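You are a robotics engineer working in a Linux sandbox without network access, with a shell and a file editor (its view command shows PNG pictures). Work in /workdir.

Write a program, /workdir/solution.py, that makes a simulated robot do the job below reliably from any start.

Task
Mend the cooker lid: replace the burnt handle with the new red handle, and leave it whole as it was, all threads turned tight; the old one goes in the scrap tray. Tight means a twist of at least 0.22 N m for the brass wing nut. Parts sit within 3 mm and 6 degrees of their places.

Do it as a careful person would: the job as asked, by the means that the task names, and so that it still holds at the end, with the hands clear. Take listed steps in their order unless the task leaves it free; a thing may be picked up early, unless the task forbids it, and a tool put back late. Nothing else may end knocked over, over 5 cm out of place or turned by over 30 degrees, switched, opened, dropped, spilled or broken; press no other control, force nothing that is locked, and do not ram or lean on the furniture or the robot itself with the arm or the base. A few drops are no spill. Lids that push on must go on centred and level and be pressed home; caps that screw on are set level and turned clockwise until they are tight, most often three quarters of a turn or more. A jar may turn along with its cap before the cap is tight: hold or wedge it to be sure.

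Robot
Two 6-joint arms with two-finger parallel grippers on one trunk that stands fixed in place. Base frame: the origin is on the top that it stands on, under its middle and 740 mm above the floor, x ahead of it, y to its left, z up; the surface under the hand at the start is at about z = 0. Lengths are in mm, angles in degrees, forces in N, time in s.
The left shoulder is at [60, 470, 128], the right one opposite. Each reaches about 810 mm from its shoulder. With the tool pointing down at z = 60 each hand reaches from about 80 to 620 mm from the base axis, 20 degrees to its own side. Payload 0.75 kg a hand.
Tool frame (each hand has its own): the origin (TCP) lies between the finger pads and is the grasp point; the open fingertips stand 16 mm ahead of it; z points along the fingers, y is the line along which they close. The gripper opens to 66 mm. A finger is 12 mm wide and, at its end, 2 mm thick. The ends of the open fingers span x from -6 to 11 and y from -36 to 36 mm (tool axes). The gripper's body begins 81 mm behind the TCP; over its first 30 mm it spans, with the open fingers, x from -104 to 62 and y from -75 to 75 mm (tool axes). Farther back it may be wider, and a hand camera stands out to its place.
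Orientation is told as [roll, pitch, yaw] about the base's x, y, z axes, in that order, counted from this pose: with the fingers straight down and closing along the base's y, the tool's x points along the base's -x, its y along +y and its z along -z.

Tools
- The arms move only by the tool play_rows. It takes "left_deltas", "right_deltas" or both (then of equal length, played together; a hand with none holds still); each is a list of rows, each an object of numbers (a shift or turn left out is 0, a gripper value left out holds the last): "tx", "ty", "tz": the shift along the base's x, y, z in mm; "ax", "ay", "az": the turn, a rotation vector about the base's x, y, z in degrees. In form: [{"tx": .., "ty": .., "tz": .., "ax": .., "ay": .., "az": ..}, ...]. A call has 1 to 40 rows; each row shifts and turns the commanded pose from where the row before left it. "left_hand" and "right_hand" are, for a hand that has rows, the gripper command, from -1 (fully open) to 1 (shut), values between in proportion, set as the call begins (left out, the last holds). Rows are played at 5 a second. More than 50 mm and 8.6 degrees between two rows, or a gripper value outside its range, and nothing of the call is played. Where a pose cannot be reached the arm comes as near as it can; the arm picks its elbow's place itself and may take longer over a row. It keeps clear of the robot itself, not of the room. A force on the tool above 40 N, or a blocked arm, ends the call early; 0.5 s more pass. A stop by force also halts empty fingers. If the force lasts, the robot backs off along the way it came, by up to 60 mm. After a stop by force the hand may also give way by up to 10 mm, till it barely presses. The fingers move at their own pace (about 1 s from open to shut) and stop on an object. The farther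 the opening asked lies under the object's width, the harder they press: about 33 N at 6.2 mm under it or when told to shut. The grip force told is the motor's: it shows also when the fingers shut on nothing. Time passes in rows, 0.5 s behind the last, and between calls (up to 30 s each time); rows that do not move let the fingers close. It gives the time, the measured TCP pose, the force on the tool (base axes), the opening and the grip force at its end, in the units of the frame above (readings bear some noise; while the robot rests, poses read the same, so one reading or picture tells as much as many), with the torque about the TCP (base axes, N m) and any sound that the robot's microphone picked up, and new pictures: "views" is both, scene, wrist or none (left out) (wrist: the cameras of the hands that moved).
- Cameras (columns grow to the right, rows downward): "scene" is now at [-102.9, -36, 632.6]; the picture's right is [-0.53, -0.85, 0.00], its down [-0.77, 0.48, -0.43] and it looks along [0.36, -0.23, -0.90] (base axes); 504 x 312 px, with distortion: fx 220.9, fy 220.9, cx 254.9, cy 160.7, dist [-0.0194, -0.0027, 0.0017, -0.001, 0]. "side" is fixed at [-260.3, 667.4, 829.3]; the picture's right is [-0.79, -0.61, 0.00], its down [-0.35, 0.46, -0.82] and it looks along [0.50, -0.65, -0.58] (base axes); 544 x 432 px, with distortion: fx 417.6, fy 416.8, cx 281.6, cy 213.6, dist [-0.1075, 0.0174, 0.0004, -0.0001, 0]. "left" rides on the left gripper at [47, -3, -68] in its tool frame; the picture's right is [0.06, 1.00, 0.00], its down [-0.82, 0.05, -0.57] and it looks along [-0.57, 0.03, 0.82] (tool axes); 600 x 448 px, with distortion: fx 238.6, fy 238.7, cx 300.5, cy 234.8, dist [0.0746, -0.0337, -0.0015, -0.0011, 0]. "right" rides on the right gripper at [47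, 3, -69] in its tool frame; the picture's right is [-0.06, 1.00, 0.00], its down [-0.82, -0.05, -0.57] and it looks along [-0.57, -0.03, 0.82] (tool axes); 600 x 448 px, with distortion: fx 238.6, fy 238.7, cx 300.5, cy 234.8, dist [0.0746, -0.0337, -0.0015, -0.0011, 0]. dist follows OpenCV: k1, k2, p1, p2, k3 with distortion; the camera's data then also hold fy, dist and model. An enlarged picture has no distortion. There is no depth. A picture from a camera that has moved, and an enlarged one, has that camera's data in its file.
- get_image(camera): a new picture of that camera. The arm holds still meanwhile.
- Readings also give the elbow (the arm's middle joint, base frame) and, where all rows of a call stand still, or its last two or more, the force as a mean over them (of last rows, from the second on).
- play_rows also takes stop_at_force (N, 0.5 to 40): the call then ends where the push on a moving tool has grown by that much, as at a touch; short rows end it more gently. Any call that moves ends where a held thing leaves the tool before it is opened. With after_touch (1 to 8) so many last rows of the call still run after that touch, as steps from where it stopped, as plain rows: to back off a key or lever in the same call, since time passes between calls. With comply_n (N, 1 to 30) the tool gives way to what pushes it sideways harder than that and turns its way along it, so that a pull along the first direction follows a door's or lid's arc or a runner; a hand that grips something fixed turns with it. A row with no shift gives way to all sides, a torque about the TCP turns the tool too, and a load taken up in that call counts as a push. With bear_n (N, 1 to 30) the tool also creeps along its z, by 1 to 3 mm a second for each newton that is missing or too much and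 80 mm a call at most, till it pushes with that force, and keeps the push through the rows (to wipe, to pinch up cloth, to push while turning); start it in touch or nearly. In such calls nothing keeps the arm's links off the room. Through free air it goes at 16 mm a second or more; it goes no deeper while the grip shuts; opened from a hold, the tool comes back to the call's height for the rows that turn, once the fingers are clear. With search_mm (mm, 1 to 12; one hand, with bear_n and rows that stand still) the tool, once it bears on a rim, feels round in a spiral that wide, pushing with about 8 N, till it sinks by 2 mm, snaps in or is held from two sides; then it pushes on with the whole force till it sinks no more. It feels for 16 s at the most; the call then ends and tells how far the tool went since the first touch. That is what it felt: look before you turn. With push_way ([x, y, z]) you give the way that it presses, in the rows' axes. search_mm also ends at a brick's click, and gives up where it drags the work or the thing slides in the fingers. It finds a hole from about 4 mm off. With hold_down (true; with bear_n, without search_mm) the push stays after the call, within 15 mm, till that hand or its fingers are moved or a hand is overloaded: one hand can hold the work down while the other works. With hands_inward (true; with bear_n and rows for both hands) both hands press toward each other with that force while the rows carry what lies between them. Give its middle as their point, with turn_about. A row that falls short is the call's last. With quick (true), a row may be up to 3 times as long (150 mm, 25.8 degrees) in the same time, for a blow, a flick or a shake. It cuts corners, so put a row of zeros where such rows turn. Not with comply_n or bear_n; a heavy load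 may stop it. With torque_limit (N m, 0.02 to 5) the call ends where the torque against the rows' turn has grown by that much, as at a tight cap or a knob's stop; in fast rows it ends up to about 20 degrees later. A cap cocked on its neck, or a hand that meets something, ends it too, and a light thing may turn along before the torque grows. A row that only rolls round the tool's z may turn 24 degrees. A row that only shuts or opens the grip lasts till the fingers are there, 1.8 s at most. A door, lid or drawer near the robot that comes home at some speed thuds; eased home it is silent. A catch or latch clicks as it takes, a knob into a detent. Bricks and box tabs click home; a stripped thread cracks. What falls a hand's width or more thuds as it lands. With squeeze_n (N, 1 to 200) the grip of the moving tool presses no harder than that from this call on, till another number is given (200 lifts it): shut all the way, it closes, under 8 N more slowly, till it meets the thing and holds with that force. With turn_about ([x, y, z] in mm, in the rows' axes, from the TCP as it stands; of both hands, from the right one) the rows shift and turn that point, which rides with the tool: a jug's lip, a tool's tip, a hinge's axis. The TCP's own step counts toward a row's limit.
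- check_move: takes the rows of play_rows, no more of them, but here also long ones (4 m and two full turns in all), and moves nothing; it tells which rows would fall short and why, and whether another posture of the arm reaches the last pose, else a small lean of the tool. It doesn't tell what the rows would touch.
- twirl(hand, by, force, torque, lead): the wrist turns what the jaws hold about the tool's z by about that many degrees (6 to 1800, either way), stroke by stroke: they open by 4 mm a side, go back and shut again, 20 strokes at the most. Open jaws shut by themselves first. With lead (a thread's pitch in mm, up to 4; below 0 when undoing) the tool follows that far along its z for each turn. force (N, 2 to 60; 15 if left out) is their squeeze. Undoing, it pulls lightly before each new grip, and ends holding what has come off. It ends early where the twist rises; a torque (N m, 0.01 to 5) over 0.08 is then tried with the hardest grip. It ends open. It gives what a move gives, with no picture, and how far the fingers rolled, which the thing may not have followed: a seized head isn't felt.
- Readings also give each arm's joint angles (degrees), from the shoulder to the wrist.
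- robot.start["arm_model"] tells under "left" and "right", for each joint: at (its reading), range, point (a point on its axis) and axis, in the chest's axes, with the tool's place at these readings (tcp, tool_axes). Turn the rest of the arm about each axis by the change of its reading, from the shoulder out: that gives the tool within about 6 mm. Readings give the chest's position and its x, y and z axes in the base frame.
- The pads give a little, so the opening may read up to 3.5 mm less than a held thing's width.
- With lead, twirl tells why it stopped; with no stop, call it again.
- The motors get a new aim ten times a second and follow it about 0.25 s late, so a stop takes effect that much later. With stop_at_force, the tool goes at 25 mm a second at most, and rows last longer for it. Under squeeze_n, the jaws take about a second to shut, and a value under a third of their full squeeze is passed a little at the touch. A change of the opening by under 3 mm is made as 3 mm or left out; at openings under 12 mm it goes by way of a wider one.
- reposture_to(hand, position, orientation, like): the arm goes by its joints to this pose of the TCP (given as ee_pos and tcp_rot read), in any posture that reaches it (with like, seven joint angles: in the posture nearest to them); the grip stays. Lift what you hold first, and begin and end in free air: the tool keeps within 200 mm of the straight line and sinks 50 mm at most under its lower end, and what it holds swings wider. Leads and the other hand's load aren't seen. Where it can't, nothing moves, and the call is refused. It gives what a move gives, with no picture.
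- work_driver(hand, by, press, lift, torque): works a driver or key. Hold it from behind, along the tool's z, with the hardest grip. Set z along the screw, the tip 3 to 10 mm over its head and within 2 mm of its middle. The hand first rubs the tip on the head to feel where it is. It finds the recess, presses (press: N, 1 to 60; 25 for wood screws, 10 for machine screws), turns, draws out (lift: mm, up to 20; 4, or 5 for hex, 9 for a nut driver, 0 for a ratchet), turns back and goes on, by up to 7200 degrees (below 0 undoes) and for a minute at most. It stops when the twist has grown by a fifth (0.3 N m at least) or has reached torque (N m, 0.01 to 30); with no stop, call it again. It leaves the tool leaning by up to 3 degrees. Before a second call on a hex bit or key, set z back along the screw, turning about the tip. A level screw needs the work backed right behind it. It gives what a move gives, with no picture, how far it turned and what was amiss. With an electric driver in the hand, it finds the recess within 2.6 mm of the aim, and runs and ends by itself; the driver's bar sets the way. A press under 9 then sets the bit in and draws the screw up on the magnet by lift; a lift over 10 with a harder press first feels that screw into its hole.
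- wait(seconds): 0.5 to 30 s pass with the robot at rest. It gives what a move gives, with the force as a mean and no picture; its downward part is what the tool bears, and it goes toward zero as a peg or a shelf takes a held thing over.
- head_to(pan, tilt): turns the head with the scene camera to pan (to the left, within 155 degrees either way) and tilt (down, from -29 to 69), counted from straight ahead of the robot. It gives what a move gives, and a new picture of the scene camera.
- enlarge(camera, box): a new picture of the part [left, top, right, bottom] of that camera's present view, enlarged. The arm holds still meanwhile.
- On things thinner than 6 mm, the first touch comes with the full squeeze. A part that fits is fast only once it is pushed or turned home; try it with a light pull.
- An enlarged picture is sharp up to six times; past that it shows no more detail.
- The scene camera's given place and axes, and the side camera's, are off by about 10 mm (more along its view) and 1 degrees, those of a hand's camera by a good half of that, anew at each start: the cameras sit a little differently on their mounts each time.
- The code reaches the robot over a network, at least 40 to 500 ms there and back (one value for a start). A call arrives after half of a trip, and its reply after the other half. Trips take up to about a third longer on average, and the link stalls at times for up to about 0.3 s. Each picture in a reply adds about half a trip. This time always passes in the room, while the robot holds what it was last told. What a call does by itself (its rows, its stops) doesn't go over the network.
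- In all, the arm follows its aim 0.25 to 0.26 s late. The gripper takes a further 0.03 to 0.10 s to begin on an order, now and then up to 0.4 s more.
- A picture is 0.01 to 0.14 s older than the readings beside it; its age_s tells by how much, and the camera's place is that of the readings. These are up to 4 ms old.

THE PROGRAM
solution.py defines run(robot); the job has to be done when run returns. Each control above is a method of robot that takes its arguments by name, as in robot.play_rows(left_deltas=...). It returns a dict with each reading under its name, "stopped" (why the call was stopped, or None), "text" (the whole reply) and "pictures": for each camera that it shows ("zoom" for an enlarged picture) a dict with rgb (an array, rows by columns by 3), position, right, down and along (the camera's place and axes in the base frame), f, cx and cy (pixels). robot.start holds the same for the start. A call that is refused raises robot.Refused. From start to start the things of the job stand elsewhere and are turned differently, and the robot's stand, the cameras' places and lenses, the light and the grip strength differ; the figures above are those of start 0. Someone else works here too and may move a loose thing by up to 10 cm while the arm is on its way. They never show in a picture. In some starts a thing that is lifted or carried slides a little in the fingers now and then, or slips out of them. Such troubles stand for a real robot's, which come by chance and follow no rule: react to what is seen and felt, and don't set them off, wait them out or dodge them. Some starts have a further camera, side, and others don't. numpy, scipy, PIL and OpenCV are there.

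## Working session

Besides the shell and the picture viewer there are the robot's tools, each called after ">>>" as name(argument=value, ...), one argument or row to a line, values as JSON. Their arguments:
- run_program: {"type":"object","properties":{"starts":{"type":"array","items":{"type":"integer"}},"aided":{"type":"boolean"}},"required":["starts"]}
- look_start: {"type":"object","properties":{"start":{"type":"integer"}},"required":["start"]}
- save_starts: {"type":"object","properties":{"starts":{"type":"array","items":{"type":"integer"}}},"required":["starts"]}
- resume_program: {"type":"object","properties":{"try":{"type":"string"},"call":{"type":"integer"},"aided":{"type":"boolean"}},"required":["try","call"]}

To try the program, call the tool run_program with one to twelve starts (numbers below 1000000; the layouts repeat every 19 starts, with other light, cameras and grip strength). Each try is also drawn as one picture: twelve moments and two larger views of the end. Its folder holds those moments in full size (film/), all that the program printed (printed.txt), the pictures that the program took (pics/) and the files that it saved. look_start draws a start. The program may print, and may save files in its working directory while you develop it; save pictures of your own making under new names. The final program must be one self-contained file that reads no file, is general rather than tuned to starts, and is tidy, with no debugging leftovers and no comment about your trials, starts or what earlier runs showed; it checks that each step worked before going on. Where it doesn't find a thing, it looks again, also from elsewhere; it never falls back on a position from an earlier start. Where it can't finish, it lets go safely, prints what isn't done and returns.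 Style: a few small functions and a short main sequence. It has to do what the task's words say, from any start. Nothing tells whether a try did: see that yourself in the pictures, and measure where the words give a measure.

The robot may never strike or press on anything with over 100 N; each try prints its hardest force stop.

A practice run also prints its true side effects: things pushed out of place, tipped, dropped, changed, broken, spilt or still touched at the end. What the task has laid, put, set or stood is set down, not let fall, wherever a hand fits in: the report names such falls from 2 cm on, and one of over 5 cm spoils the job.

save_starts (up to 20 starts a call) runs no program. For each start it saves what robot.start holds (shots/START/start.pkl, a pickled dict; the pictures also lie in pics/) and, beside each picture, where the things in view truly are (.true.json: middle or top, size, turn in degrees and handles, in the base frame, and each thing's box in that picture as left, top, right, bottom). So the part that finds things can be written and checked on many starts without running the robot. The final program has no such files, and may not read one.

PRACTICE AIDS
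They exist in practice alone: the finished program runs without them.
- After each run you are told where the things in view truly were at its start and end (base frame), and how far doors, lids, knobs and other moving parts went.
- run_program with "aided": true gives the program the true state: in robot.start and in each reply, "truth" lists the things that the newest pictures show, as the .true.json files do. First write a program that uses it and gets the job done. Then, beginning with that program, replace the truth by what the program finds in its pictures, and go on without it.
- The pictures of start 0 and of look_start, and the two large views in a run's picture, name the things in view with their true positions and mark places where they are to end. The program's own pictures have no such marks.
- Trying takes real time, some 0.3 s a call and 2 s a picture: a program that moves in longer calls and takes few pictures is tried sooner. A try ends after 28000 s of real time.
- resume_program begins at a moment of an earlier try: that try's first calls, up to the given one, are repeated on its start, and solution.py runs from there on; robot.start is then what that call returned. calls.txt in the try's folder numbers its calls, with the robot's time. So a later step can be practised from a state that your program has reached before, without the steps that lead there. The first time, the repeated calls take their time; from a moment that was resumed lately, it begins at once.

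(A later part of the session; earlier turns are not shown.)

```bash
cd /workdir; cat src/a_geom.py src/b_vision.py src/c_shapes.py
```

```text
from itertools import product

import cv2
import numpy as np
from scipy.ndimage import gaussian_filter1d, map_coordinates
from scipy.spatial import ConvexHull
from scipy.spatial.transform import Rotation

# ---------------------------------------------------------------- poses (4 x 4, mm and degrees)


def frame(shift=(0, 0, 0), turn=(0, 0, 0)):
    """The pose with this origin and this rotation vector."""
    pose = np.eye(4)
    pose[:3, :3] = cv2.Rodrigues(np.radians(np.asarray(turn, float)))[0]
    pose[:3, 3] = shift
    return pose


def place(x=0.0, y=0.0, z=0.0, yaw=0.0):
    return frame((x, y, z), (0, 0, yaw))


def inverse(pose):
    return np.linalg.inv(pose)


def apply(pose, points):
    return np.asarray(points, float) @ pose[:3, :3].T + pose[:3, 3]


def gap(pose, goal):
    """The shift and the rotation vector that take a pose to a goal, in the outer axes."""
    turn = Rotation.from_matrix(goal[:3, :3] @ pose[:3, :3].T).as_rotvec(degrees=True)
    return np.r_[goal[:3, 3] - pose[:3, 3], turn]


def nudged(pose, step):
    """The pose after a step such as gap returns."""
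    moved = frame(pose[:3, 3] + step[:3], step[3:])
    moved[:3, :3] = moved[:3, :3] @ pose[:3, :3]
    return moved


def raised(pose, height):
    return place(z=height) @ pose


def yaw_of(pose):
    return np.degrees(np.arctan2(pose[1, 0], pose[0, 0]))


def tilt_of(pose):
    return np.degrees(np.arccos(np.clip(pose[2, 2], -1, 1)))


def wrap(angle, period=360.0):
    return (angle + period / 2) % period - period / 2


def size(vector):
    return float(np.linalg.norm(vector))


# ---------------------------------------------------------------- fitting shapes to pictures


class Solid:
    """A convex body."""

    def __init__(self, corners):
        hull = ConvexHull(np.asarray(corners, float))
        self.corners, self.planes = hull.points, hull.equations
        pairs = [(a, b) for a, row in enumerate(hull.neighbors) for b in row if a < b]
        self.faces = np.array(pairs)
        self.edges = hull.points[[np.intersect1d(*hull.simplices[[a, b]]) for a, b in pairs]]

    def rim(self, eye, spacing):
        """Points on the outline seen from the eye, with the outward direction at each."""
        facing = self.planes[:, :3] @ eye + self.planes[:, 3] > 0
        ends = self.edges[facing[self.faces[:, 0]] != facing[self.faces[:, 1]]]
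        along = ends[:, 1] - ends[:, 0]
        counts = np.round(np.linalg.norm(along, axis=1) / spacing + 0.3).astype(int)
        which = np.repeat(np.arange(len(ends)), counts)
        share = (np.arange(len(which)) - np.r_[0, np.cumsum(counts)][which] + 0.5) / counts[which]
        points = ends[which, 0] + along[which] * share[:, None]
        out = np.cross(along[which], points - eye)
        out *= np.sign(np.sum(out * (points - self.corners.mean(0)), 1))[:, None]
        return points, out / np.linalg.norm(out, axis=1)[:, None]

    def distance(self, points):
        """About how far the nearest of the points is from the body; below 0 inside it."""
        return (np.atleast_2d(points) @ self.planes[:, :3].T + self.planes[:, 3]).max(1).min()

    def covers(self, eye, points, depth=np.inf, margin=0.0):
        """Which sight lines to the points meet the body, within depth times their length."""
        rate = (points - eye) @ self.planes[:, :3].T
        at = (margin - self.planes[:, :3] @ eye - self.planes[:, 3]) / np.where(rate == 0, 1e-9, rate)
        enter = np.where(rate < 0, at, 0).max(1)
        return (enter < np.where(rate >= 0, at, np.inf).min(1)) & (enter < depth)


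class Feature:
    """Bodies whose common outline, above a floor, shows as a step of at least `contrast` in a mix of log colours."""

    def __init__(self, solids, mix, contrast, spacing, floor=-np.inf):
        self.solids, self.mix, self.contrast, self.spacing, self.floor = solids, np.array(mix), contrast, spacing, floor
        corners = np.vstack([solid.corners for solid in solids])
        self.middle, self.half = (corners.max(0) + corners.min(0)) / 2, np.ptp(corners, axis=0) / 2

    def rim(self, eye):
        found = []
        for solid in self.solids:
            points, out = solid.rim(eye, self.spacing)
            free = points[:, 2] > self.floor
            for other in self.solids:
                if other is not solid:
                    free &= ~other.covers(eye, points, margin=0.3 * self.spacing)
            found.append(np.c_[points, out][free])
        return np.hsplit(np.vstack(found), 2)


class Picture:
    """A camera's picture with its lens; points are given in the camera's own axes."""

    def __init__(self, data):
        self.rgb = data["rgb"].astype(np.float32)
        self.focal = np.array([data["f"], data.get("fy", data["f"])])
        self.centre = np.array([data["cx"], data["cy"]])
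        self.dist = data.get("dist", np.zeros(5))
        self.size = np.array(self.rgb.shape[1::-1])
        self.pose = frame(data["position"])
        axes = np.column_stack([data["right"], data["down"], data["along"]])
        self.pose[:3, :3] = Rotation.from_matrix(axes).as_matrix()

    def pixels(self, points):
        """Where the points show; those far outside the field land outside the picture."""
        k1, k2, p1, p2, k3 = self.dist
        x, y = (points[:, :2] / np.maximum(points[:, 2:], 1.0)).T
        r2 = np.minimum(x * x + y * y, 2.6)
        gain = 1 + r2 * (k1 + r2 * (k2 + r2 * k3))
        bent = np.c_[x * gain + 2 * p1 * x * y + p2 * (r2 + 2 * x * x),
                     y * gain + 2 * p2 * x * y + p1 * (r2 + 2 * y * y)]
        return bent * self.focal + self.centre

    def shows(self, pixels, border=3):
        return np.all((pixels > border) & (pixels < self.size - 1 - border), axis=-1)

    def box(self, point, span):
        """The part of the picture that shows a span in mm round a point."""
        half = np.clip(span / 2 * self.focal[0] / max(point[2], 1.0) / self.size[0], 0.085, 0.49) * self.size
        middle = np.clip(self.pixels(point[None])[0], half, self.size - half)
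        return np.r_[middle - half, middle + half].round().astype(int).tolist()

    def edges(self, pixels, normals, feature, reach):
        """The offset to the feature's best edge along each normal, and whether there is one."""
        steps = np.arange(-reach - 5, reach + 5.1, 0.5)
        across = normals[:, None, ::-1] * [1, -1] * np.array([-1.0, 0, 1])[:, None]
        probes = ((pixels[:, None] + across)[:, None] + normals[:, None, None] * steps[:, None, None]).T[::-1]
        colours = np.stack([map_coordinates(plane, probes, order=1, mode="nearest").mean(0).T
                            for plane in self.rgb.transpose(2, 0, 1)], axis=2)
        drop = -8 * gaussian_filter1d(np.log(colours + 10) @ feature.mix, 2.2, axis=1, order=1)
        peaks = (drop > feature.contrast) & (drop >= np.roll(drop, 1, 1)) & (drop >= np.roll(drop, -1, 1))
        merit = peaks * (abs(steps) <= reach) * np.minimum(drop, 3 * feature.contrast) * (1 - 0.5 * abs(steps) / reach)
        best = np.clip(merit.argmax(1), 7, len(steps) - 8)
        near = colours[np.arange(len(best))[:, None], best[:, None] + np.arange(-6, 7)]
        change = np.maximum(np.einsum("nsc,nc->ns", np.diff(near, axis=1), near[:, -2] - near[:, 1]), 1e-6) ** 2
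        return steps[best] + change @ np.arange(-2.75, 3, 0.5) / change.sum(1), merit.max(1) > 0


def match(picture, feature, pose, hiding, reach):
    """Outline points of a feature at this pose, their edge pixels and normals, and which were found.

    The pose and those of the hiding bodies are in the camera's axes; reach is in mm.
    """
    points, out = feature.rim(inverse(pose)[:3, 3])
    seen = apply(pose, points)
    pixels = picture.pixels(seen)
    free = picture.shows(pixels) & (seen[:, 2] > 20)
    for solid, at in hiding:
        back = inverse(at)
        free &= ~solid.covers(back[:3, 3], apply(back, seen), depth=0.995, margin=0.7)
    points, out, seen, pixels = points[free], out[free], seen[free], pixels[free]
    if not len(points):
        return points, pixels, pixels, np.zeros(0, bool)
    along = picture.pixels(seen + 1e-4 * np.cross(out @ pose[:3, :3].T, seen)) - pixels
    normals = along[:, ::-1] * [1, -1] / np.linalg.norm(along, axis=1)[:, None]
    normals *= np.sign(np.sum((picture.pixels(apply(pose, points + 0.1 * out)) - pixels) * normals, 1))[:, None]
    reach = np.clip(reach * picture.focal[0] / np.median(seen[:, 2]), 2.5, 45)
    offset, good = picture.edges(pixels, normals, feature, reach)
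    return points, pixels + normals * offset[:, None], normals, good


def fit(guess, spread, views, reaches):
    """Adjust numbers with a prior covariance until the views' outlines lie on the pictures' edges.

    views(numbers) lists (picture, feature, pose, hiding). Returns the numbers, their covariance
    and, for each view, how many outline points lie on an edge and how many are in sight.
    """
    numbers, prior = np.array(guess, float), np.linalg.inv(spread)
    for reach in reaches:
        matches = [match(*view, reach) for view in views(numbers)]

        def misfit(trial):
            return np.concatenate([
                np.sum((picture.pixels(apply(pose, points)) - pixels) * normals, 1)
                for (picture, _, pose, _), (points, pixels, normals, _) in zip(views(trial), matches)])

        good = np.concatenate([found[3] for found in matches])
        error = misfit(numbers)
        slopes = np.column_stack([(misfit(numbers + 0.01 * unit) - error) / 0.01 for unit in np.eye(len(numbers))])
        step = np.zeros(len(numbers))
        for _ in range(12):
            left = error + slopes @ step
            scale = max(0.6, 1.5 * np.median(abs(left[good]))) if good.any() else 1.0
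            weights = good / (scale ** 2 + left ** 2) / 4
            known = slopes.T @ (slopes * weights[:, None]) + prior
            step = -np.linalg.solve(known, slopes.T @ (weights * error) + prior @ (numbers - guess))
        numbers += step
    hits = np.split(good & (abs(error + slopes @ step) < 1.5), np.cumsum([len(found[3]) for found in matches])[:-1])
    return numbers, np.linalg.inv(known), np.array([(hit.sum(), len(hit)) for hit in hits])


def share(hits):
    return np.sum(hits[..., 0]) / max(np.sum(hits[..., 1]), 5)


# ---------------------------------------------------------------- the parts
# The lid's frame stands on the table under the inner stud, with x toward the outer stud.
# A handle's frame is at the foot of its end hole, a nut's at the foot of its bore (x along the wings).


def prism(half_outline, low, high):
    return Solid([(x, side * y, z) for x, y in half_outline for side in (-1, 1) for z in (low, high)])


def cylinder(x, y, radius, low, high, sides=16):
    angles = np.arange(sides) * 2 * np.pi / sides
    return Solid([(x + radius * np.cos(a), y + radius * np.sin(a), z) for a in angles for z in (low, high)])


def wing(side):
    outline = [(5.5, 2), (12.8, 4.9), (17.7, 12.4), (16.85, 19.55), (11, 19.55), (5.5, 8.5)]
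    return Solid([(side * x, y, z) for x, z in outline for y in (-1.8, 1.8)])


def finger(side, whole):
    corners = [(x, y, 16) for x in (-1.6, 8.4) for y in (0, 1.5)]
    if whole:
        corners += [(x, y, -44) for x in (-23.2, 20.2) for y in (5.9, 28.6)]
        corners += [(x, y, -65) for x in (-31, 20) for y in (8, 60)]
    else:
        corners += [(x, y, -14) for x in (-12.4, 14.3) for y in (2.95, 15.1)]
    return Solid([(x, side * y, z) for x, y, z in corners])


RED, BRASS, BLUE, GREY, DARK = (1, -1, 0), (0, 1, -1), (0, -1, 1), (-1, 0, 1), (-0.3, -0.5, -0.2)
STUDS, SEAT_Z, STUD_TOP, BOARD_TOP, TRAY_FLOOR = (0.0, 60.0), 50.0, 74.0, 14.1, 4.0
NUT_SEAT_Z, NUT_FREE_Z = 66.0, 72.2

BOARD = Feature([prism([(-174.1, 117.1), (84.2, 117.1)], -0.7, BOARD_TOP)], RED, 0.15, 10)
BUTTON = Feature([cylinder(-80, -50.1, 7.9, 39.7, 41.1)], RED, 0.3, 3)
SCREWS = [Feature([cylinder(x, y, 3.8, BOARD_TOP, 16.4, 12)], GREY, 0.2, 2) for x in (-163.8, 74) for y in (-107, 107)]
STUD = Feature([Solid(np.vstack([cylinder(0, 0, 3, 66, 73).corners, cylinder(0, 0, 2, 66, STUD_TOP).corners]))],
               (-1, 1, 0), 0.25, 0.7, floor=69)
NUT = Feature([cylinder(0, 0, 6.85, 0, 8.7, 24), wing(-1), wing(1)], BRASS, 0.25, 1.5)
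BAR = [prism([(-17.9, 14.9), (77, 14.9)], 0, 16), prism([(76, 12.2), (150, 15.7), (171.5, 12.7)], 0.5, 14)]
NEW_BAR, OLD_BAR = Feature(BAR, RED, 0.3, 4), Feature(BAR, (0, 0, -1), 0.25, 4)
HOLES = Feature([cylinder(x, 0, 3.85, 15.99, 16, 12) for x in STUDS], (-1, 0, 0), 0.3, 1.5)
TRAY = Feature([prism([(-120, 45), (-115, 50), (115, 50), (120, 45)], 1, 30)], BLUE, 0.2, 8)
FINGERS = {side: finger(side, True) for side in (-1, 1)}
FINGER_ENDS = {side: Feature([finger(side, False)], DARK, 0.25, 1) for side in (-1, 1)}
DOME = Solid(np.vstack([cylinder(-45, 0, radius, BOARD_TOP, top, 32).corners
                        for radius, top in ((106, 22), (100, 27.3), (84, 34.4), (65, 38.4), (20, 44))]))
CLAMPS = [Solid(apply(place(-45, yaw=yaw), prism([(98, 9), (128, 9)], BOARD_TOP, 34).corners))
          for yaw in (60, -60, 180)]
VALVE = cylinder(-85, 9, 13, 40, 68)

# How far a thing may be from where it is expected: along x, y, z in mm, then about them in degrees.
FLAT, FREE = (8, 8, 0.01, 0.01, 0.01, 6), (5, 5, 4, 4, 4, 6)
FIXED, ON_STUD = (0.01,) * 6, (0.01, 0.01, 1, 0.01, 0.01, 20)


class Part:
    """A thing of the job: its outlines, the spot and span for a close look, and where it was last seen.

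    A search tries it in all its `lies`; where it is expected, its `turns` are tried.
    `slack` is how far it may slide in the fingers.
    """

    lies, turns = [place(yaw=yaw) for yaw in (0, 90, 180, 270)], (0,)

    def __init__(self, name, features, focus, span, bodies=()):
        self.name, self.features, self.focus, self.span = name, features, focus, span
        self.bodies = features[0].solids + list(bodies)
        self.pose, self.held, self.leeway, self.lost = None, None, FLAT, True

    def middle(self, pose=None):
        return apply(self.pose if pose is None else pose, self.features[0].middle)

    def lowest(self, pose):
        return min(apply(pose, body.corners)[:, 2].min() for body in self.bodies)

    def put(self, pose, leeway):
        self.pose, self.leeway, self.lost = pose, leeway, False


class Handle(Part):
    lies = [place(yaw=yaw) @ frame(turn=(0, pitch, 0)) for pitch in (0, 8, -8, 25, -25) for yaw in (0, 180)]
    slack = (3, 0.5, 2, 2, 8, 2)


class Nut(Part):
    """A wing nut with its stud; `height` is how high the turns counted have taken it, or None off the stud."""

    lies = [place(yaw=yaw) @ frame(turn=(roll, 0, 0)) for roll in (0, 5, 113, -113) for yaw in range(0, 180, 30)]
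    slack, turns = (1.5, 0.3, 1.5, 1, 4, 6), (0, 22, -22, 45, -45, 68, -68, 90)

    def __init__(self, name):
        super().__init__(name, [NUT], NUT.middle, 55)
        self.stud = self.height = None

    def thread(self, height, yaw):
        self.height = height
        self.put(self.stud @ place(z=height, yaw=yaw), ON_STUD)


class Scene:
    """The things of the job."""

    def __init__(self):
        self.lid = Part("lid", [BOARD, BUTTON], BOARD.middle, 400, [DOME, VALVE, *CLAMPS])
        self.tray = Part("scrap tray", [TRAY], TRAY.middle, 300)
        self.old = Handle("burnt handle", [OLD_BAR], (50, 0, 8), 180)
        self.new = Handle("red handle", [NEW_BAR, HOLES], (30, 0, 16), 110)
        self.nuts = [Nut("inner wing nut"), Nut("outer wing nut")]

    def others(self, part):
        return [other for other in (self.lid, self.tray, self.old, self.new, *self.nuts) if other is not part]

    def clearance(self, part, points):
        """How far these points are from everything but the part."""
        return min(body.distance(apply(inverse(other.pose), points))
                   for other in self.others(part) for body in other.bodies)

    def finger_room(self, part, grip, opening):
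        """How far the open fingers, 3 mm above a grip on a part, are from other things."""
        edges = np.vstack(np.linspace(*np.split(FINGERS[1].corners[:8], 2), 13)) + (0, opening / 2, 0)
        return self.clearance(part, apply(raised(part.pose @ grip, 3), np.vstack([edges, edges * (1, -1, 1)])))

    def rest(self, part, pose):
        """Note where a part was seen; one that is about flat on the board or the table is exactly so."""
        middle = apply(inverse(self.lid.pose), part.middle(pose)) * (1, 1, 0)
        floor = BOARD_TOP * (BOARD.solids[0].distance(middle) < 0)
        if tilt_of(pose) < 9 and abs(pose[2, 3] - floor) < 12:
            part.put(place(*pose[:2, 3], floor, yaw_of(pose)), FLAT)
        else:
            part.put(pose, FREE)
```

```bash
cd /workdir; cat src/d_arm.py src/e_find.py
```

```text
# ---------------------------------------------------------------- the arms

DOWN, TCP = frame(turn=(0, 180, 0)), np.eye(4)
TRAVEL_Z, EMPTY = 135.0, 1.0
CLOSE, NEAR, FAR = (4, 3, 2, 1, 0.7), (9, 7, 4, 2, 1, 0.7), (18, 14, 10, 7, 4, 2, 1)


class Trouble(Exception):
    """A step that could not be done."""


class Arm:
    """One arm. It makes up for its joints' friction and learns from its camera where its hand truly is.

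    Goals are true poses, of the tool or of the frame `held` that rides with it.
    """

    JOINTS = [0, 1, 3, 4, 5, 6]

    def __init__(self, robot, side, scene):
        self.robot, self.side, self.scene = robot, side, scene
        model, chest = robot.start["arm_model"][side], np.array(robot.start["chest position"])
        self.points = np.array(model["point"])[self.JOINTS] + chest
        self.axes = np.array(model["axis"])[self.JOINTS]
        self.axes /= np.linalg.norm(self.axes, axis=1)[:, None]
        self.zero, self.limits = np.array(model["at"])[self.JOINTS], np.array(model["range"])[self.JOINTS]
        self.tool = frame(chest + model["tcp"])
        self.tool[:3, :3] = Rotation.from_matrix(np.transpose(model["tool_axes"])).as_matrix()
        self.clockwise = -np.sign(self.axes[5, 2])
        self.load, self.landmarks = None, []
        self.note(robot.start)
        self.view = Picture(robot.start["pictures"][side])
        self.eye = self.mount = inverse(self.forward(self.angles)[0]) @ self.view.pose
        self.errors, self.spread = np.zeros(9), np.diag([2.0] * 6 + [10.0] * 3) ** 2
        self.aim, self.way = self.angles.copy(), 0

    def forward(self, angles, held=TCP):
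        """The pose at these joint angles, and how it changes with each of them."""
        pose, lines = np.eye(4), []
        for point, axis, angle in zip(self.points, self.axes, angles - self.zero):
            lines.append((apply(pose, point), pose[:3, :3] @ axis))
            turn = frame(turn=axis * angle)
            turn[:3, 3] = point - turn[:3, :3] @ point
            pose = pose @ turn
        pose = pose @ self.tool @ held
        points, axes = np.swapaxes(lines, 0, 1)
        return pose, np.c_[np.radians(np.cross(axes, pose[:3, 3] - points)), axes].T

    def solve(self, goal, angles, held=TCP, free=1.0, weights=np.ones(6)):
        """The joint angles, near these, at which the free joints come nearest to a pose."""
        for _ in range(40):
            pose, slopes = self.forward(angles, held)
            slopes = slopes * free * weights[:, None]
            step = np.linalg.solve(slopes.T @ slopes + 0.01 * np.eye(6), slopes.T @ (gap(pose, goal) * weights))
            angles = angles + step * min(1, 20 / max(abs(step).max(), 1e-9))
            if abs(step).max() < 0.002:
                break
        return angles

    def note(self, reply, may_stop=False):
        """Take in the readings of a reply; a lost load or an unlooked-for stop is trouble."""
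        self.stopped, side = reply.get("stopped"), self.side
        read = frame(reply[f"{side}_ee_pos"])
        read[:3, :3] = Rotation.from_euler("xyz", reply[f"{side}_tcp_rot"], degrees=True).as_matrix()
        self.angles = self.solve(read @ DOWN, np.array(reply[f"{side}_joint angles"])[self.JOINTS])
        self.width, self.roll = reply[f"{side}_gripper_width"], self.angles[5] * self.clockwise
        self.push, self.twist = reply[f"{side}_wrist_force"][2], reply[f"{side}_torque"][2]
        if self.stopped:
            debug("stopped", self.stopped)  #D
            self.aim, self.way = self.angles + self.lead(self.angles, 0), 0
        if self.load and self.width < EMPTY:
            part, self.load = self.load, None
            part.pose, part.lost = self.pose(part.held), True
            raise Trouble(f"the {part.name} has slipped out of the fingers")
        if self.stopped and not may_stop:
            raise Trouble(f"the {side} arm was stopped ({self.stopped})")

    def pose(self, held=TCP, errors=None):
        errors = self.errors if errors is None else errors
        return frame(errors[6:]) @ self.forward(self.angles + errors[:6], held)[0]

    def angles_for(self, goal, held=TCP):
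        """The joint angles for a goal, with the elbow up and the last joint within half a turn."""
        goal = frame(-self.errors[6:]) @ goal
        angles = np.array([self.bearing((goal @ inverse(held))[:3, 3]) * self.axes[0, 2], 0, 90, 0, 90, 0])
        angles[5] = -self.clockwise * gap(self.forward(angles, held)[0], goal)[5]
        angles = self.solve(goal, angles, held) - self.errors[:6]
        angles[5] = wrap(angles[5])
        return angles

    def roll_for(self, goal, held=TCP):
        """The last joint's angle at a goal, clockwise from above."""
        return self.angles_for(goal, held)[5] * self.clockwise

    def bearing(self, point):
        return np.degrees(np.arctan2(*(point - self.points[0])[1::-1]))

    def reach(self, pose):
        return size((pose[:3, 3] - self.points[0])[:2])

    def lead(self, angles, way):
        """How far the aims must lie from the joints to move each this way (-1 or 1) or to hold it (0)."""
        far = (self.reach(self.forward(angles)[0]) - 450) / 100
        sag = np.array([0, -1.25 - 0.32 * far, -0.55, 0, 0.15, 0])
        return sag + way * np.array([0.13, 1.08 + 0.2 * far, 0.3, 0.04, 0.12, 0.2])

    def play(self, aims, **options):
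        """Send rows that take the commanded pose through these joint aims."""
        poses = [self.forward(aim)[0] for aim in [self.aim] + list(aims)]
        rows = []
        for step in map(gap, poses, poses[1:]):
            roll = size(step[:5]) < 0.01
            count = int(max(size(step[:3]) / 48, size(step[3:]) / (23.5 if roll else 8.4))) + 1
            rows += [dict(zip(("tx", "ty", "tz", "ax", "ay", "az"), (step / count).tolist()))] * count
        self.aim = aims[-1]
        for first in range(0, len(rows), 40):
            reply = self.robot.play_rows(**{f"{self.side}_deltas": rows[first:first + 40]}, **options)
            self.note(reply, may_stop="torque_limit" in options)
            if self.stopped:
                break

    def anchor(self, aim=None):
        """Go to a joint aim outright, or stay: this sets the commanded pose, which drifts with rows and stops."""
        aim = self.angles + self.lead(self.angles, 0) if aim is None else aim
        pose = self.forward(aim)[0] @ DOWN
        turn = Rotation.from_matrix(pose[:3, :3]).as_euler("xyz", degrees=True)
        reply = self.robot.reposture_to(hand=self.side, position=pose[:3, 3].tolist(), orientation=turn.tolist(),
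                                        like=np.insert(aim, 2, 0).tolist())
        self.aim, self.way = aim, 0
        self.note(reply)

    def drive(self, angles, pace=30.0, rest=1, **options):
        """Take the joints straight to these angles, at about `pace` mm a row, making up for the last shortfall."""
        step = angles - self.angles
        shortfall = np.clip(self.aim - self.angles - self.lead(self.angles, self.way), -0.4, 0.4)
        self.way = np.sign(step) * (abs(step) > 0.03)
        count = int(size(abs(self.forward(angles)[1][:3] * step).sum(1)) / 1.4 / pace + abs(step[5]) / 8.2) + 1
        path = list(np.linspace(self.angles, angles, count + 1)[1:]) + [angles] * rest
        self.play([point + self.lead(point, self.way) + shortfall for point in path], **options)
        self.spread[:6, :6] += np.diag(0.015 * np.minimum(abs(step), 30)) ** 2

    def move(self, goal, held=TCP, **options):
        self.drive(self.angles_for(goal, held), **options)

    def ease(self, goal, held, rise):
        """A step of a few mm by the wrist and, if it is to rise or sink, the shoulder; the tool leans a little."""
        angles = self.solve(frame(-self.errors[6:]) @ goal, self.angles + self.errors[:6], held,
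                            np.array([0, rise, 0, 1, 1, 1]), np.array([1, 1, rise, 0.1, 0.1, 3]))
        self.drive(angles - self.errors[:6])

    def arc(self, depth):
        """The joint step that takes the hand down a few mm, or up, by the shoulder alone."""
        return np.eye(6)[1] * -depth / self.forward(self.angles)[1][2, 1]

    def above(self, goal, height):
        """The pose from which the shoulder alone lowers the hand onto a goal."""
        return nudged(goal, self.forward(self.angles)[1] @ self.arc(-height) * [1, 1, 1, 0, 0, 0])

    def sink(self, depth):
        """Go down along the shoulder's arc; returns how far the hand went."""
        before = self.pose()[2, 3]
        self.drive(self.angles + self.arc(depth), pace=2)
        return before - self.pose()[2, 3]

    def touch_down(self, most):
        """Sink until something bears the hand, or by this much."""
        for _ in range(int(most)):
            went = self.sink(2)
            most -= went
            debug("sank", went, self.push)  #D
            if most < 1 or (went < 1.2 and self.push > 4):
                break

    def settle(self, goal, held=TCP, sideways=0.6, upright=1.2):
        for _ in range(8):
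            miss = gap(self.pose(held), goal)
            if self.push > 12:
                raise Trouble(f"something is in the way of the {self.side} hand")
            if size(miss[:2]) > 5 or abs(miss[2]) > 12 or size(miss[3:5]) > 2:
                self.move(goal, held)
            elif size(miss[:2]) > sideways or abs(miss[2]) > upright or abs(miss[5]) > max(sideways, 0.7):
                self.ease(goal, held, abs(miss[2]) > upright)
            else:
                break
        debug("settled", _, gap(self.pose(held), goal))  #D
        if size(miss[:2]) > sideways + 4 or abs(miss[2]) > upright + 6:
            raise Trouble(f"the {self.side} hand does not get to its place")

    def spin(self, angle, pace=23.0, **options):
        """Turn the last joint alone, clockwise from above."""
        step = np.array([0, 0, 0, 0, 0, angle * self.clockwise])
        self.play(np.linspace(self.aim, self.aim + step, int(abs(angle) / pace) + 2)[1:], **options)

    def grip(self, width):
        """Open to a width, or shut on 0; the joints are relieved meanwhile."""
        self.drive(self.angles, rest=1 if width else 4, **{f"{self.side}_hand": 1 - width / 33})

    def rise(self):
        """Go straight up to the height for travel."""
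        if self.pose()[2, 3] < TRAVEL_Z - 10:
            self.drive(self.solve(raised(self.forward(self.angles)[0], TRAVEL_Z - self.pose()[2, 3]), self.angles))
        self.anchor()

    def travel(self, goal, held=TCP):
        """Go up, across and down to a goal."""
        self.rise()
        self.move(raised(goal, max(0.0, TRAVEL_Z - (goal @ inverse(held))[2, 3])), held)
        self.move(goal, held)

    def park(self):
        """Go out of the way, to the arm's own side."""
        self.rise()
        spot = frame((300, np.sign(self.points[0, 1]) * 520, 230)) @ DOWN
        self.anchor(self.solve(spot, np.array([0.0, 0, 90, 0, 90, 0])))

    def shoot(self, point=None, span=60.0):
        """A picture from the hand's camera, placed truly: its whole view, or a span in mm round a point."""
        if point is None:
            self.note(self.robot.wait(seconds=0.5))
            picture = self.view = Picture(self.robot.get_image(camera=self.side)["pictures"][self.side])
        else:
            box = self.view.box(apply(inverse(self.pose(self.eye)), point), span)
            picture = Picture(self.robot.enlarge(camera=self.side, box=box)["pictures"]["zoom"])
        picture.pose = self.pose(self.eye)
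        return picture

    def fingers(self):
        return [(FINGERS[side], inverse(self.eye) @ place(y=side * self.width / 2)) for side in (-1, 1)]

    def calibrate(self):
        """Find the camera's place on the hand from the fingers' outlines at two openings."""
        shots = []
        for width in (24, 66):
            self.grip(width)
            self.note(self.robot.wait(seconds=0.6))
            shots.append((self.shoot(apply(self.pose(), (3, 0, 4)), 100), self.width))

        def views(step):
            back = inverse(nudged(self.mount, step))
            return [(picture, FINGER_ENDS[side], back @ place(y=side * width / 2), ())
                    for picture, width in shots for side in (-1, 1)]

        spread = np.diag([8.0] * 3 + [0.6] * 3) ** 2
        fits = [fit([0, 0, back, 0, 0, 0], spread, views, (8, 8, 5, 3, 1.5, 0.8, 0.5)) for back in (0, -12, 12)]
        step, _, hits = max(fits, key=lambda result: result[2][:, 0].sum())
        debug("calibrated", self.side, step, hits.tolist())  #D
        if share(hits) < 0.45:
            raise Trouble(f"the {self.side} hand's camera does not make out its fingers")
        self.eye = nudged(self.mount, step)

    def look(self, pictures, things, loose=(), reaches=CLOSE, shift=(0, 0)):
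        """Fit the arm's errors, and the numbers of a loose thing with the given spreads, to pictures.

        things(numbers) lists (feature, pose in the room). Returns all numbers, their covariance
        and the hits for each of those features, then for each landmark.
        """
        hiding = self.fingers()
        if self.load:
            hiding += [(solid, inverse(self.eye) @ self.load.held) for solid in self.load.features[0].solids]

        def views(numbers):
            back = inverse(self.pose(self.eye, numbers[:9]))
            return [(picture, feature, back @ pose, hiding)
                    for feature, pose in things(numbers[9:]) + self.landmarks for picture in pictures]

        spread = np.diag(np.r_[[0.15] * 6, [0.7] * 3, loose]) ** 2
        spread[:9, :9] += self.spread
        guess = np.r_[self.errors + np.r_[np.zeros(6), shift, 0], np.zeros(len(loose))]
        numbers, spread, hits = fit(guess, spread, views, reaches)
        return numbers, spread, hits.reshape(-1, len(pictures), 2).sum(1)

    def believe(self, numbers, spread):
        self.errors, self.spread = numbers[:9], spread[:9, :9]

# ---------------------------------------------------------------- finding things

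HEAD_VIEWS = ((-10, 60), (-35, 55), (15, 55), (-10, 45))


def guesses(picture, feature, base, near, radius):
    """Poses at height `base` whose footprint is filled with the feature's colour, best first."""
    middle, half = feature.middle, feature.half
    cell = np.clip(half[1] / 5, 1.5, 4.0)
    ticks = np.arange(-radius - half[0] - 30, radius + half[0] + 30, cell)
    xs, ys = np.meshgrid(near[0] + ticks, near[1] + ticks)
    seen = apply(inverse(picture.pose), np.c_[xs.ravel(), ys.ravel(), np.full(xs.size, base + middle[2])])
    pixels = picture.pixels(seen).astype(np.float32).reshape(*xs.shape, 2)
    shown = picture.shows(pixels) & (seen[:, 2] > 20).reshape(xs.shape)
    if not shown.any():
        return []
    colour = cv2.remap((np.log(picture.rgb + 10) @ feature.mix).astype(np.float32), pixels, None, cv2.INTER_LINEAR)
    filled = np.where(shown, np.clip(((colour - np.median(colour[shown])) / feature.contrast - 1) / 3, 0, 1), 0.4)
    offsets = np.arange(-int((size(half) + 20) / cell), int((size(half) + 20) / cell) + 1) * cell
    offsets = np.stack(np.meshgrid(offsets, offsets), -1)
    yaws, scores = np.arange(0, 180, 5), []
    for yaw in yaws:
        outside = (abs(offsets @ place(yaw=yaw)[:2, :2]) - half[:2]).max(-1)
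        inner, outer = (outside > -20) & (outside <= 0), (outside > 3) & (outside < 18)
        scores.append(cv2.filter2D(filled, -1, inner / inner.sum() - outer / outer.sum()))
    best, found = np.max(scores, 0) * (np.hypot(xs - near[0], ys - near[1]) < radius), []
    while len(found) < 3 and best.max() > 0.25:
        at = np.unravel_index(best.argmax(), best.shape)
        found.append(place(xs[at], ys[at], base, yaws[np.argmax([score[at] for score in scores])]) @ place(-middle[0]))
        best[np.hypot(xs - xs[at], ys - ys[at]) < 1.5 * half[0]] = 0
    return found


def confirm(picture, part, guess, hiding=()):
    """How well a part fits the picture near a guess, and its pose; lying flat is held to be likelier."""
    back, pivot = inverse(picture.pose), frame(part.features[0].middle)
    ray = np.r_[gap(picture.pose, guess @ pivot)[:3], 0, 0, 0]
    reaches = np.array([12, 12, 8, 6, 4, 2, 1]) * np.clip(part.features[0].half[0] / 50, 0.5, 1.0)

    def attempt(lie):
        def pose(step):
            return nudged(guess @ pivot @ lie, step) @ inverse(pivot)

        def views(step):
            return [(picture, feature, back @ pose(step), hiding) for feature in part.features]

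        tilt = 12.0 if tilt_of(lie) > 1 else 1.5
        spread = np.diag([8.0, 8.0, 5.0, tilt, tilt, 10.0]) ** 2 + np.outer(ray, ray) / 64
        step, _, hits = fit(np.zeros(6), spread, views, reaches)
        return np.mean([share(row) for row in hits]) - tilt / 150, pose(step)

    return max(map(attempt, part.lies), key=lambda result: result[0])


def survey(robot, part):
    """Find a part on the table with the head's camera, turning the head if need be."""
    for pan, tilt in HEAD_VIEWS:
        view = Picture(robot.head_to(pan=pan, tilt=tilt)["pictures"]["scene"])
        for guess in guesses(view, part.features[0], 0.0, (250, -80), 400):
            box = view.box(apply(inverse(view.pose), part.middle(guess)), max(360, 1.3 * part.span))
            merit, pose = confirm(Picture(robot.enlarge(camera="scene", box=box)["pictures"]["zoom"]), part, guess)
            debug("survey", part.name, merit, pose[:3, 3], yaw_of(pose), tilt_of(pose))  #D
            if merit > 0.65:
                ray = pose[:3, 3] - view.pose[:3, 3]
                part.pose = place(*(pose[:3, 3] - ray * pose[2, 3] / ray[2]), yaw_of(pose))
                return
    raise Trouble(f"the {part.name} is not to be seen")


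def overlook(arm, point, height, short):
    """Hold the hand over a point, short of it by so much or more, and pointing at it."""
    short = max(short, arm.reach(frame(point)) - 450)
    lean = -np.degrees(np.arctan2(short, height))
    arm.travel(place(*point, arm.bearing(point)) @ frame((-short, 0, height), (0, lean, 0)) @ DOWN)


def lock_on(arm):
    """Point a hand at the lid and teach it where the lid is."""
    lid = arm.scene.lid
    arm.landmarks = [(feature, lid.pose) for feature in lid.features + SCREWS]
    for height, short in ((200, 0), (160, 40), (240, 80)):
        overlook(arm, apply(lid.pose, BOARD.middle), height, short)
        pictures = [arm.shoot()]
        for shift in sorted(product((0, -22, 22, -44, 44), repeat=2), key=size):
            numbers, spread, hits = arm.look(pictures, lambda _: [], reaches=FAR, shift=shift)
            debug("lock on", shift, hits.tolist(), numbers)  #D
            if share(hits) > 0.65:
                return arm.believe(numbers, spread)
    raise Trouble(f"the {arm.side} hand's camera does not find the lid")


def bearings(arm, *spots):
    """Refresh where the hand is from the landmarks, with a close look at these spots."""
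    pictures = [arm.shoot()] + [arm.shoot(spot, 40) for spot in spots]
    before = arm.pose()  #D
    numbers, spread, hits = arm.look(pictures, lambda _: [])
    if share(hits) > 0.5:
        arm.believe(numbers, spread)
    debug("bearings: hand moved", gap(before, arm.pose()), hits.tolist())  #D


def locate(arm, part):
    """Find a loose part with the hand's camera, from several places round where it was last seen."""
    last = part.middle() * (1, 1, 0)
    around = place(*last, arm.bearing(last))
    twins = [other.middle() for other in arm.scene.others(part) if other.features == part.features]
    for offset in ((-20, 0), (-120, 0), (-40, -120), (-40, 120), (60, 0)):
        overlook(arm, apply(around, (*offset, 0)), 200, 0)
        view = arm.shoot()
        for base in (0.0, 45.0):
            for guess in guesses(view, part.features[0], base, last, 260):
                merit, pose = confirm(arm.shoot(part.middle(guess), 3.6 * part.features[0].half[0]), part, guess, arm.fingers())
                debug("locate", part.name, offset, base, merit, pose[:3, 3], yaw_of(pose), tilt_of(pose))  #D
                if merit > 0.55 and all(size(part.middle(pose) - twin) > 25 for twin in twins):
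                    return arm.scene.rest(part, pose)
    raise Trouble(f"the {arm.side} hand's camera does not find the {part.name}")


def best_of(attempt, choices):
    """The first result with a good merit (its first item), or else the best."""
    results = []
    for choice in choices:
        results.append(attempt(choice))
        if results[-1][0] > 0.6:
            break
    return max(results, key=lambda result: result[0])


def sight(arm, part, reaches=CLOSE):
    """Measure a part where it should be, and the hand's own place with it."""
    pictures = [arm.shoot(), arm.shoot(apply(part.pose, part.focus), part.span)]

    def attempt(yaw):
        guess = nudged(part.pose, np.r_[0, 0, 0, 0, 0, yaw])
        numbers, spread, hits = arm.look(
            pictures, lambda step: [(feature, nudged(guess, step)) for feature in part.features], part.leeway, reaches)
        debug("sight", part.name, yaw, "hand moved", gap(arm.pose(), arm.pose(errors=numbers[:9]))[:3], "thing", numbers[9:], hits.tolist())  #D
        return share(hits[:len(part.features)]), nudged(guess, numbers[9:]), (numbers, spread)

    merit, pose, errors = best_of(attempt, part.turns)
    if merit < 0.42:
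        part.lost = True
        raise Trouble(f"the {part.name} is not where it should be")
    part.pose = pose
    arm.believe(*errors)


def in_hand(arm):
    """Measure how the hand holds its load."""
    part = arm.load
    pictures = [arm.shoot(), arm.shoot(apply(arm.pose(part.held), part.focus), part.span)]

    def attempt(yaw):
        def held(step):
            return nudged(TCP, step) @ part.held @ place(yaw=yaw)

        def views(step):
            return [(picture, feature, inverse(arm.eye) @ held(step), arm.fingers())
                    for picture in pictures for feature in part.features]

        step, _, hits = fit(np.zeros(6), np.diag(part.slack) ** 2, views, NEAR)
        debug("in hand", part.name, yaw, arm.width, step, hits.tolist())  #D
        return share(hits), held(step)

    merit, held = best_of(attempt, part.turns[:3])
    if merit < 0.42:
        raise Trouble(f"the {part.name} is not in the hand as it should be")
    part.held = held
```

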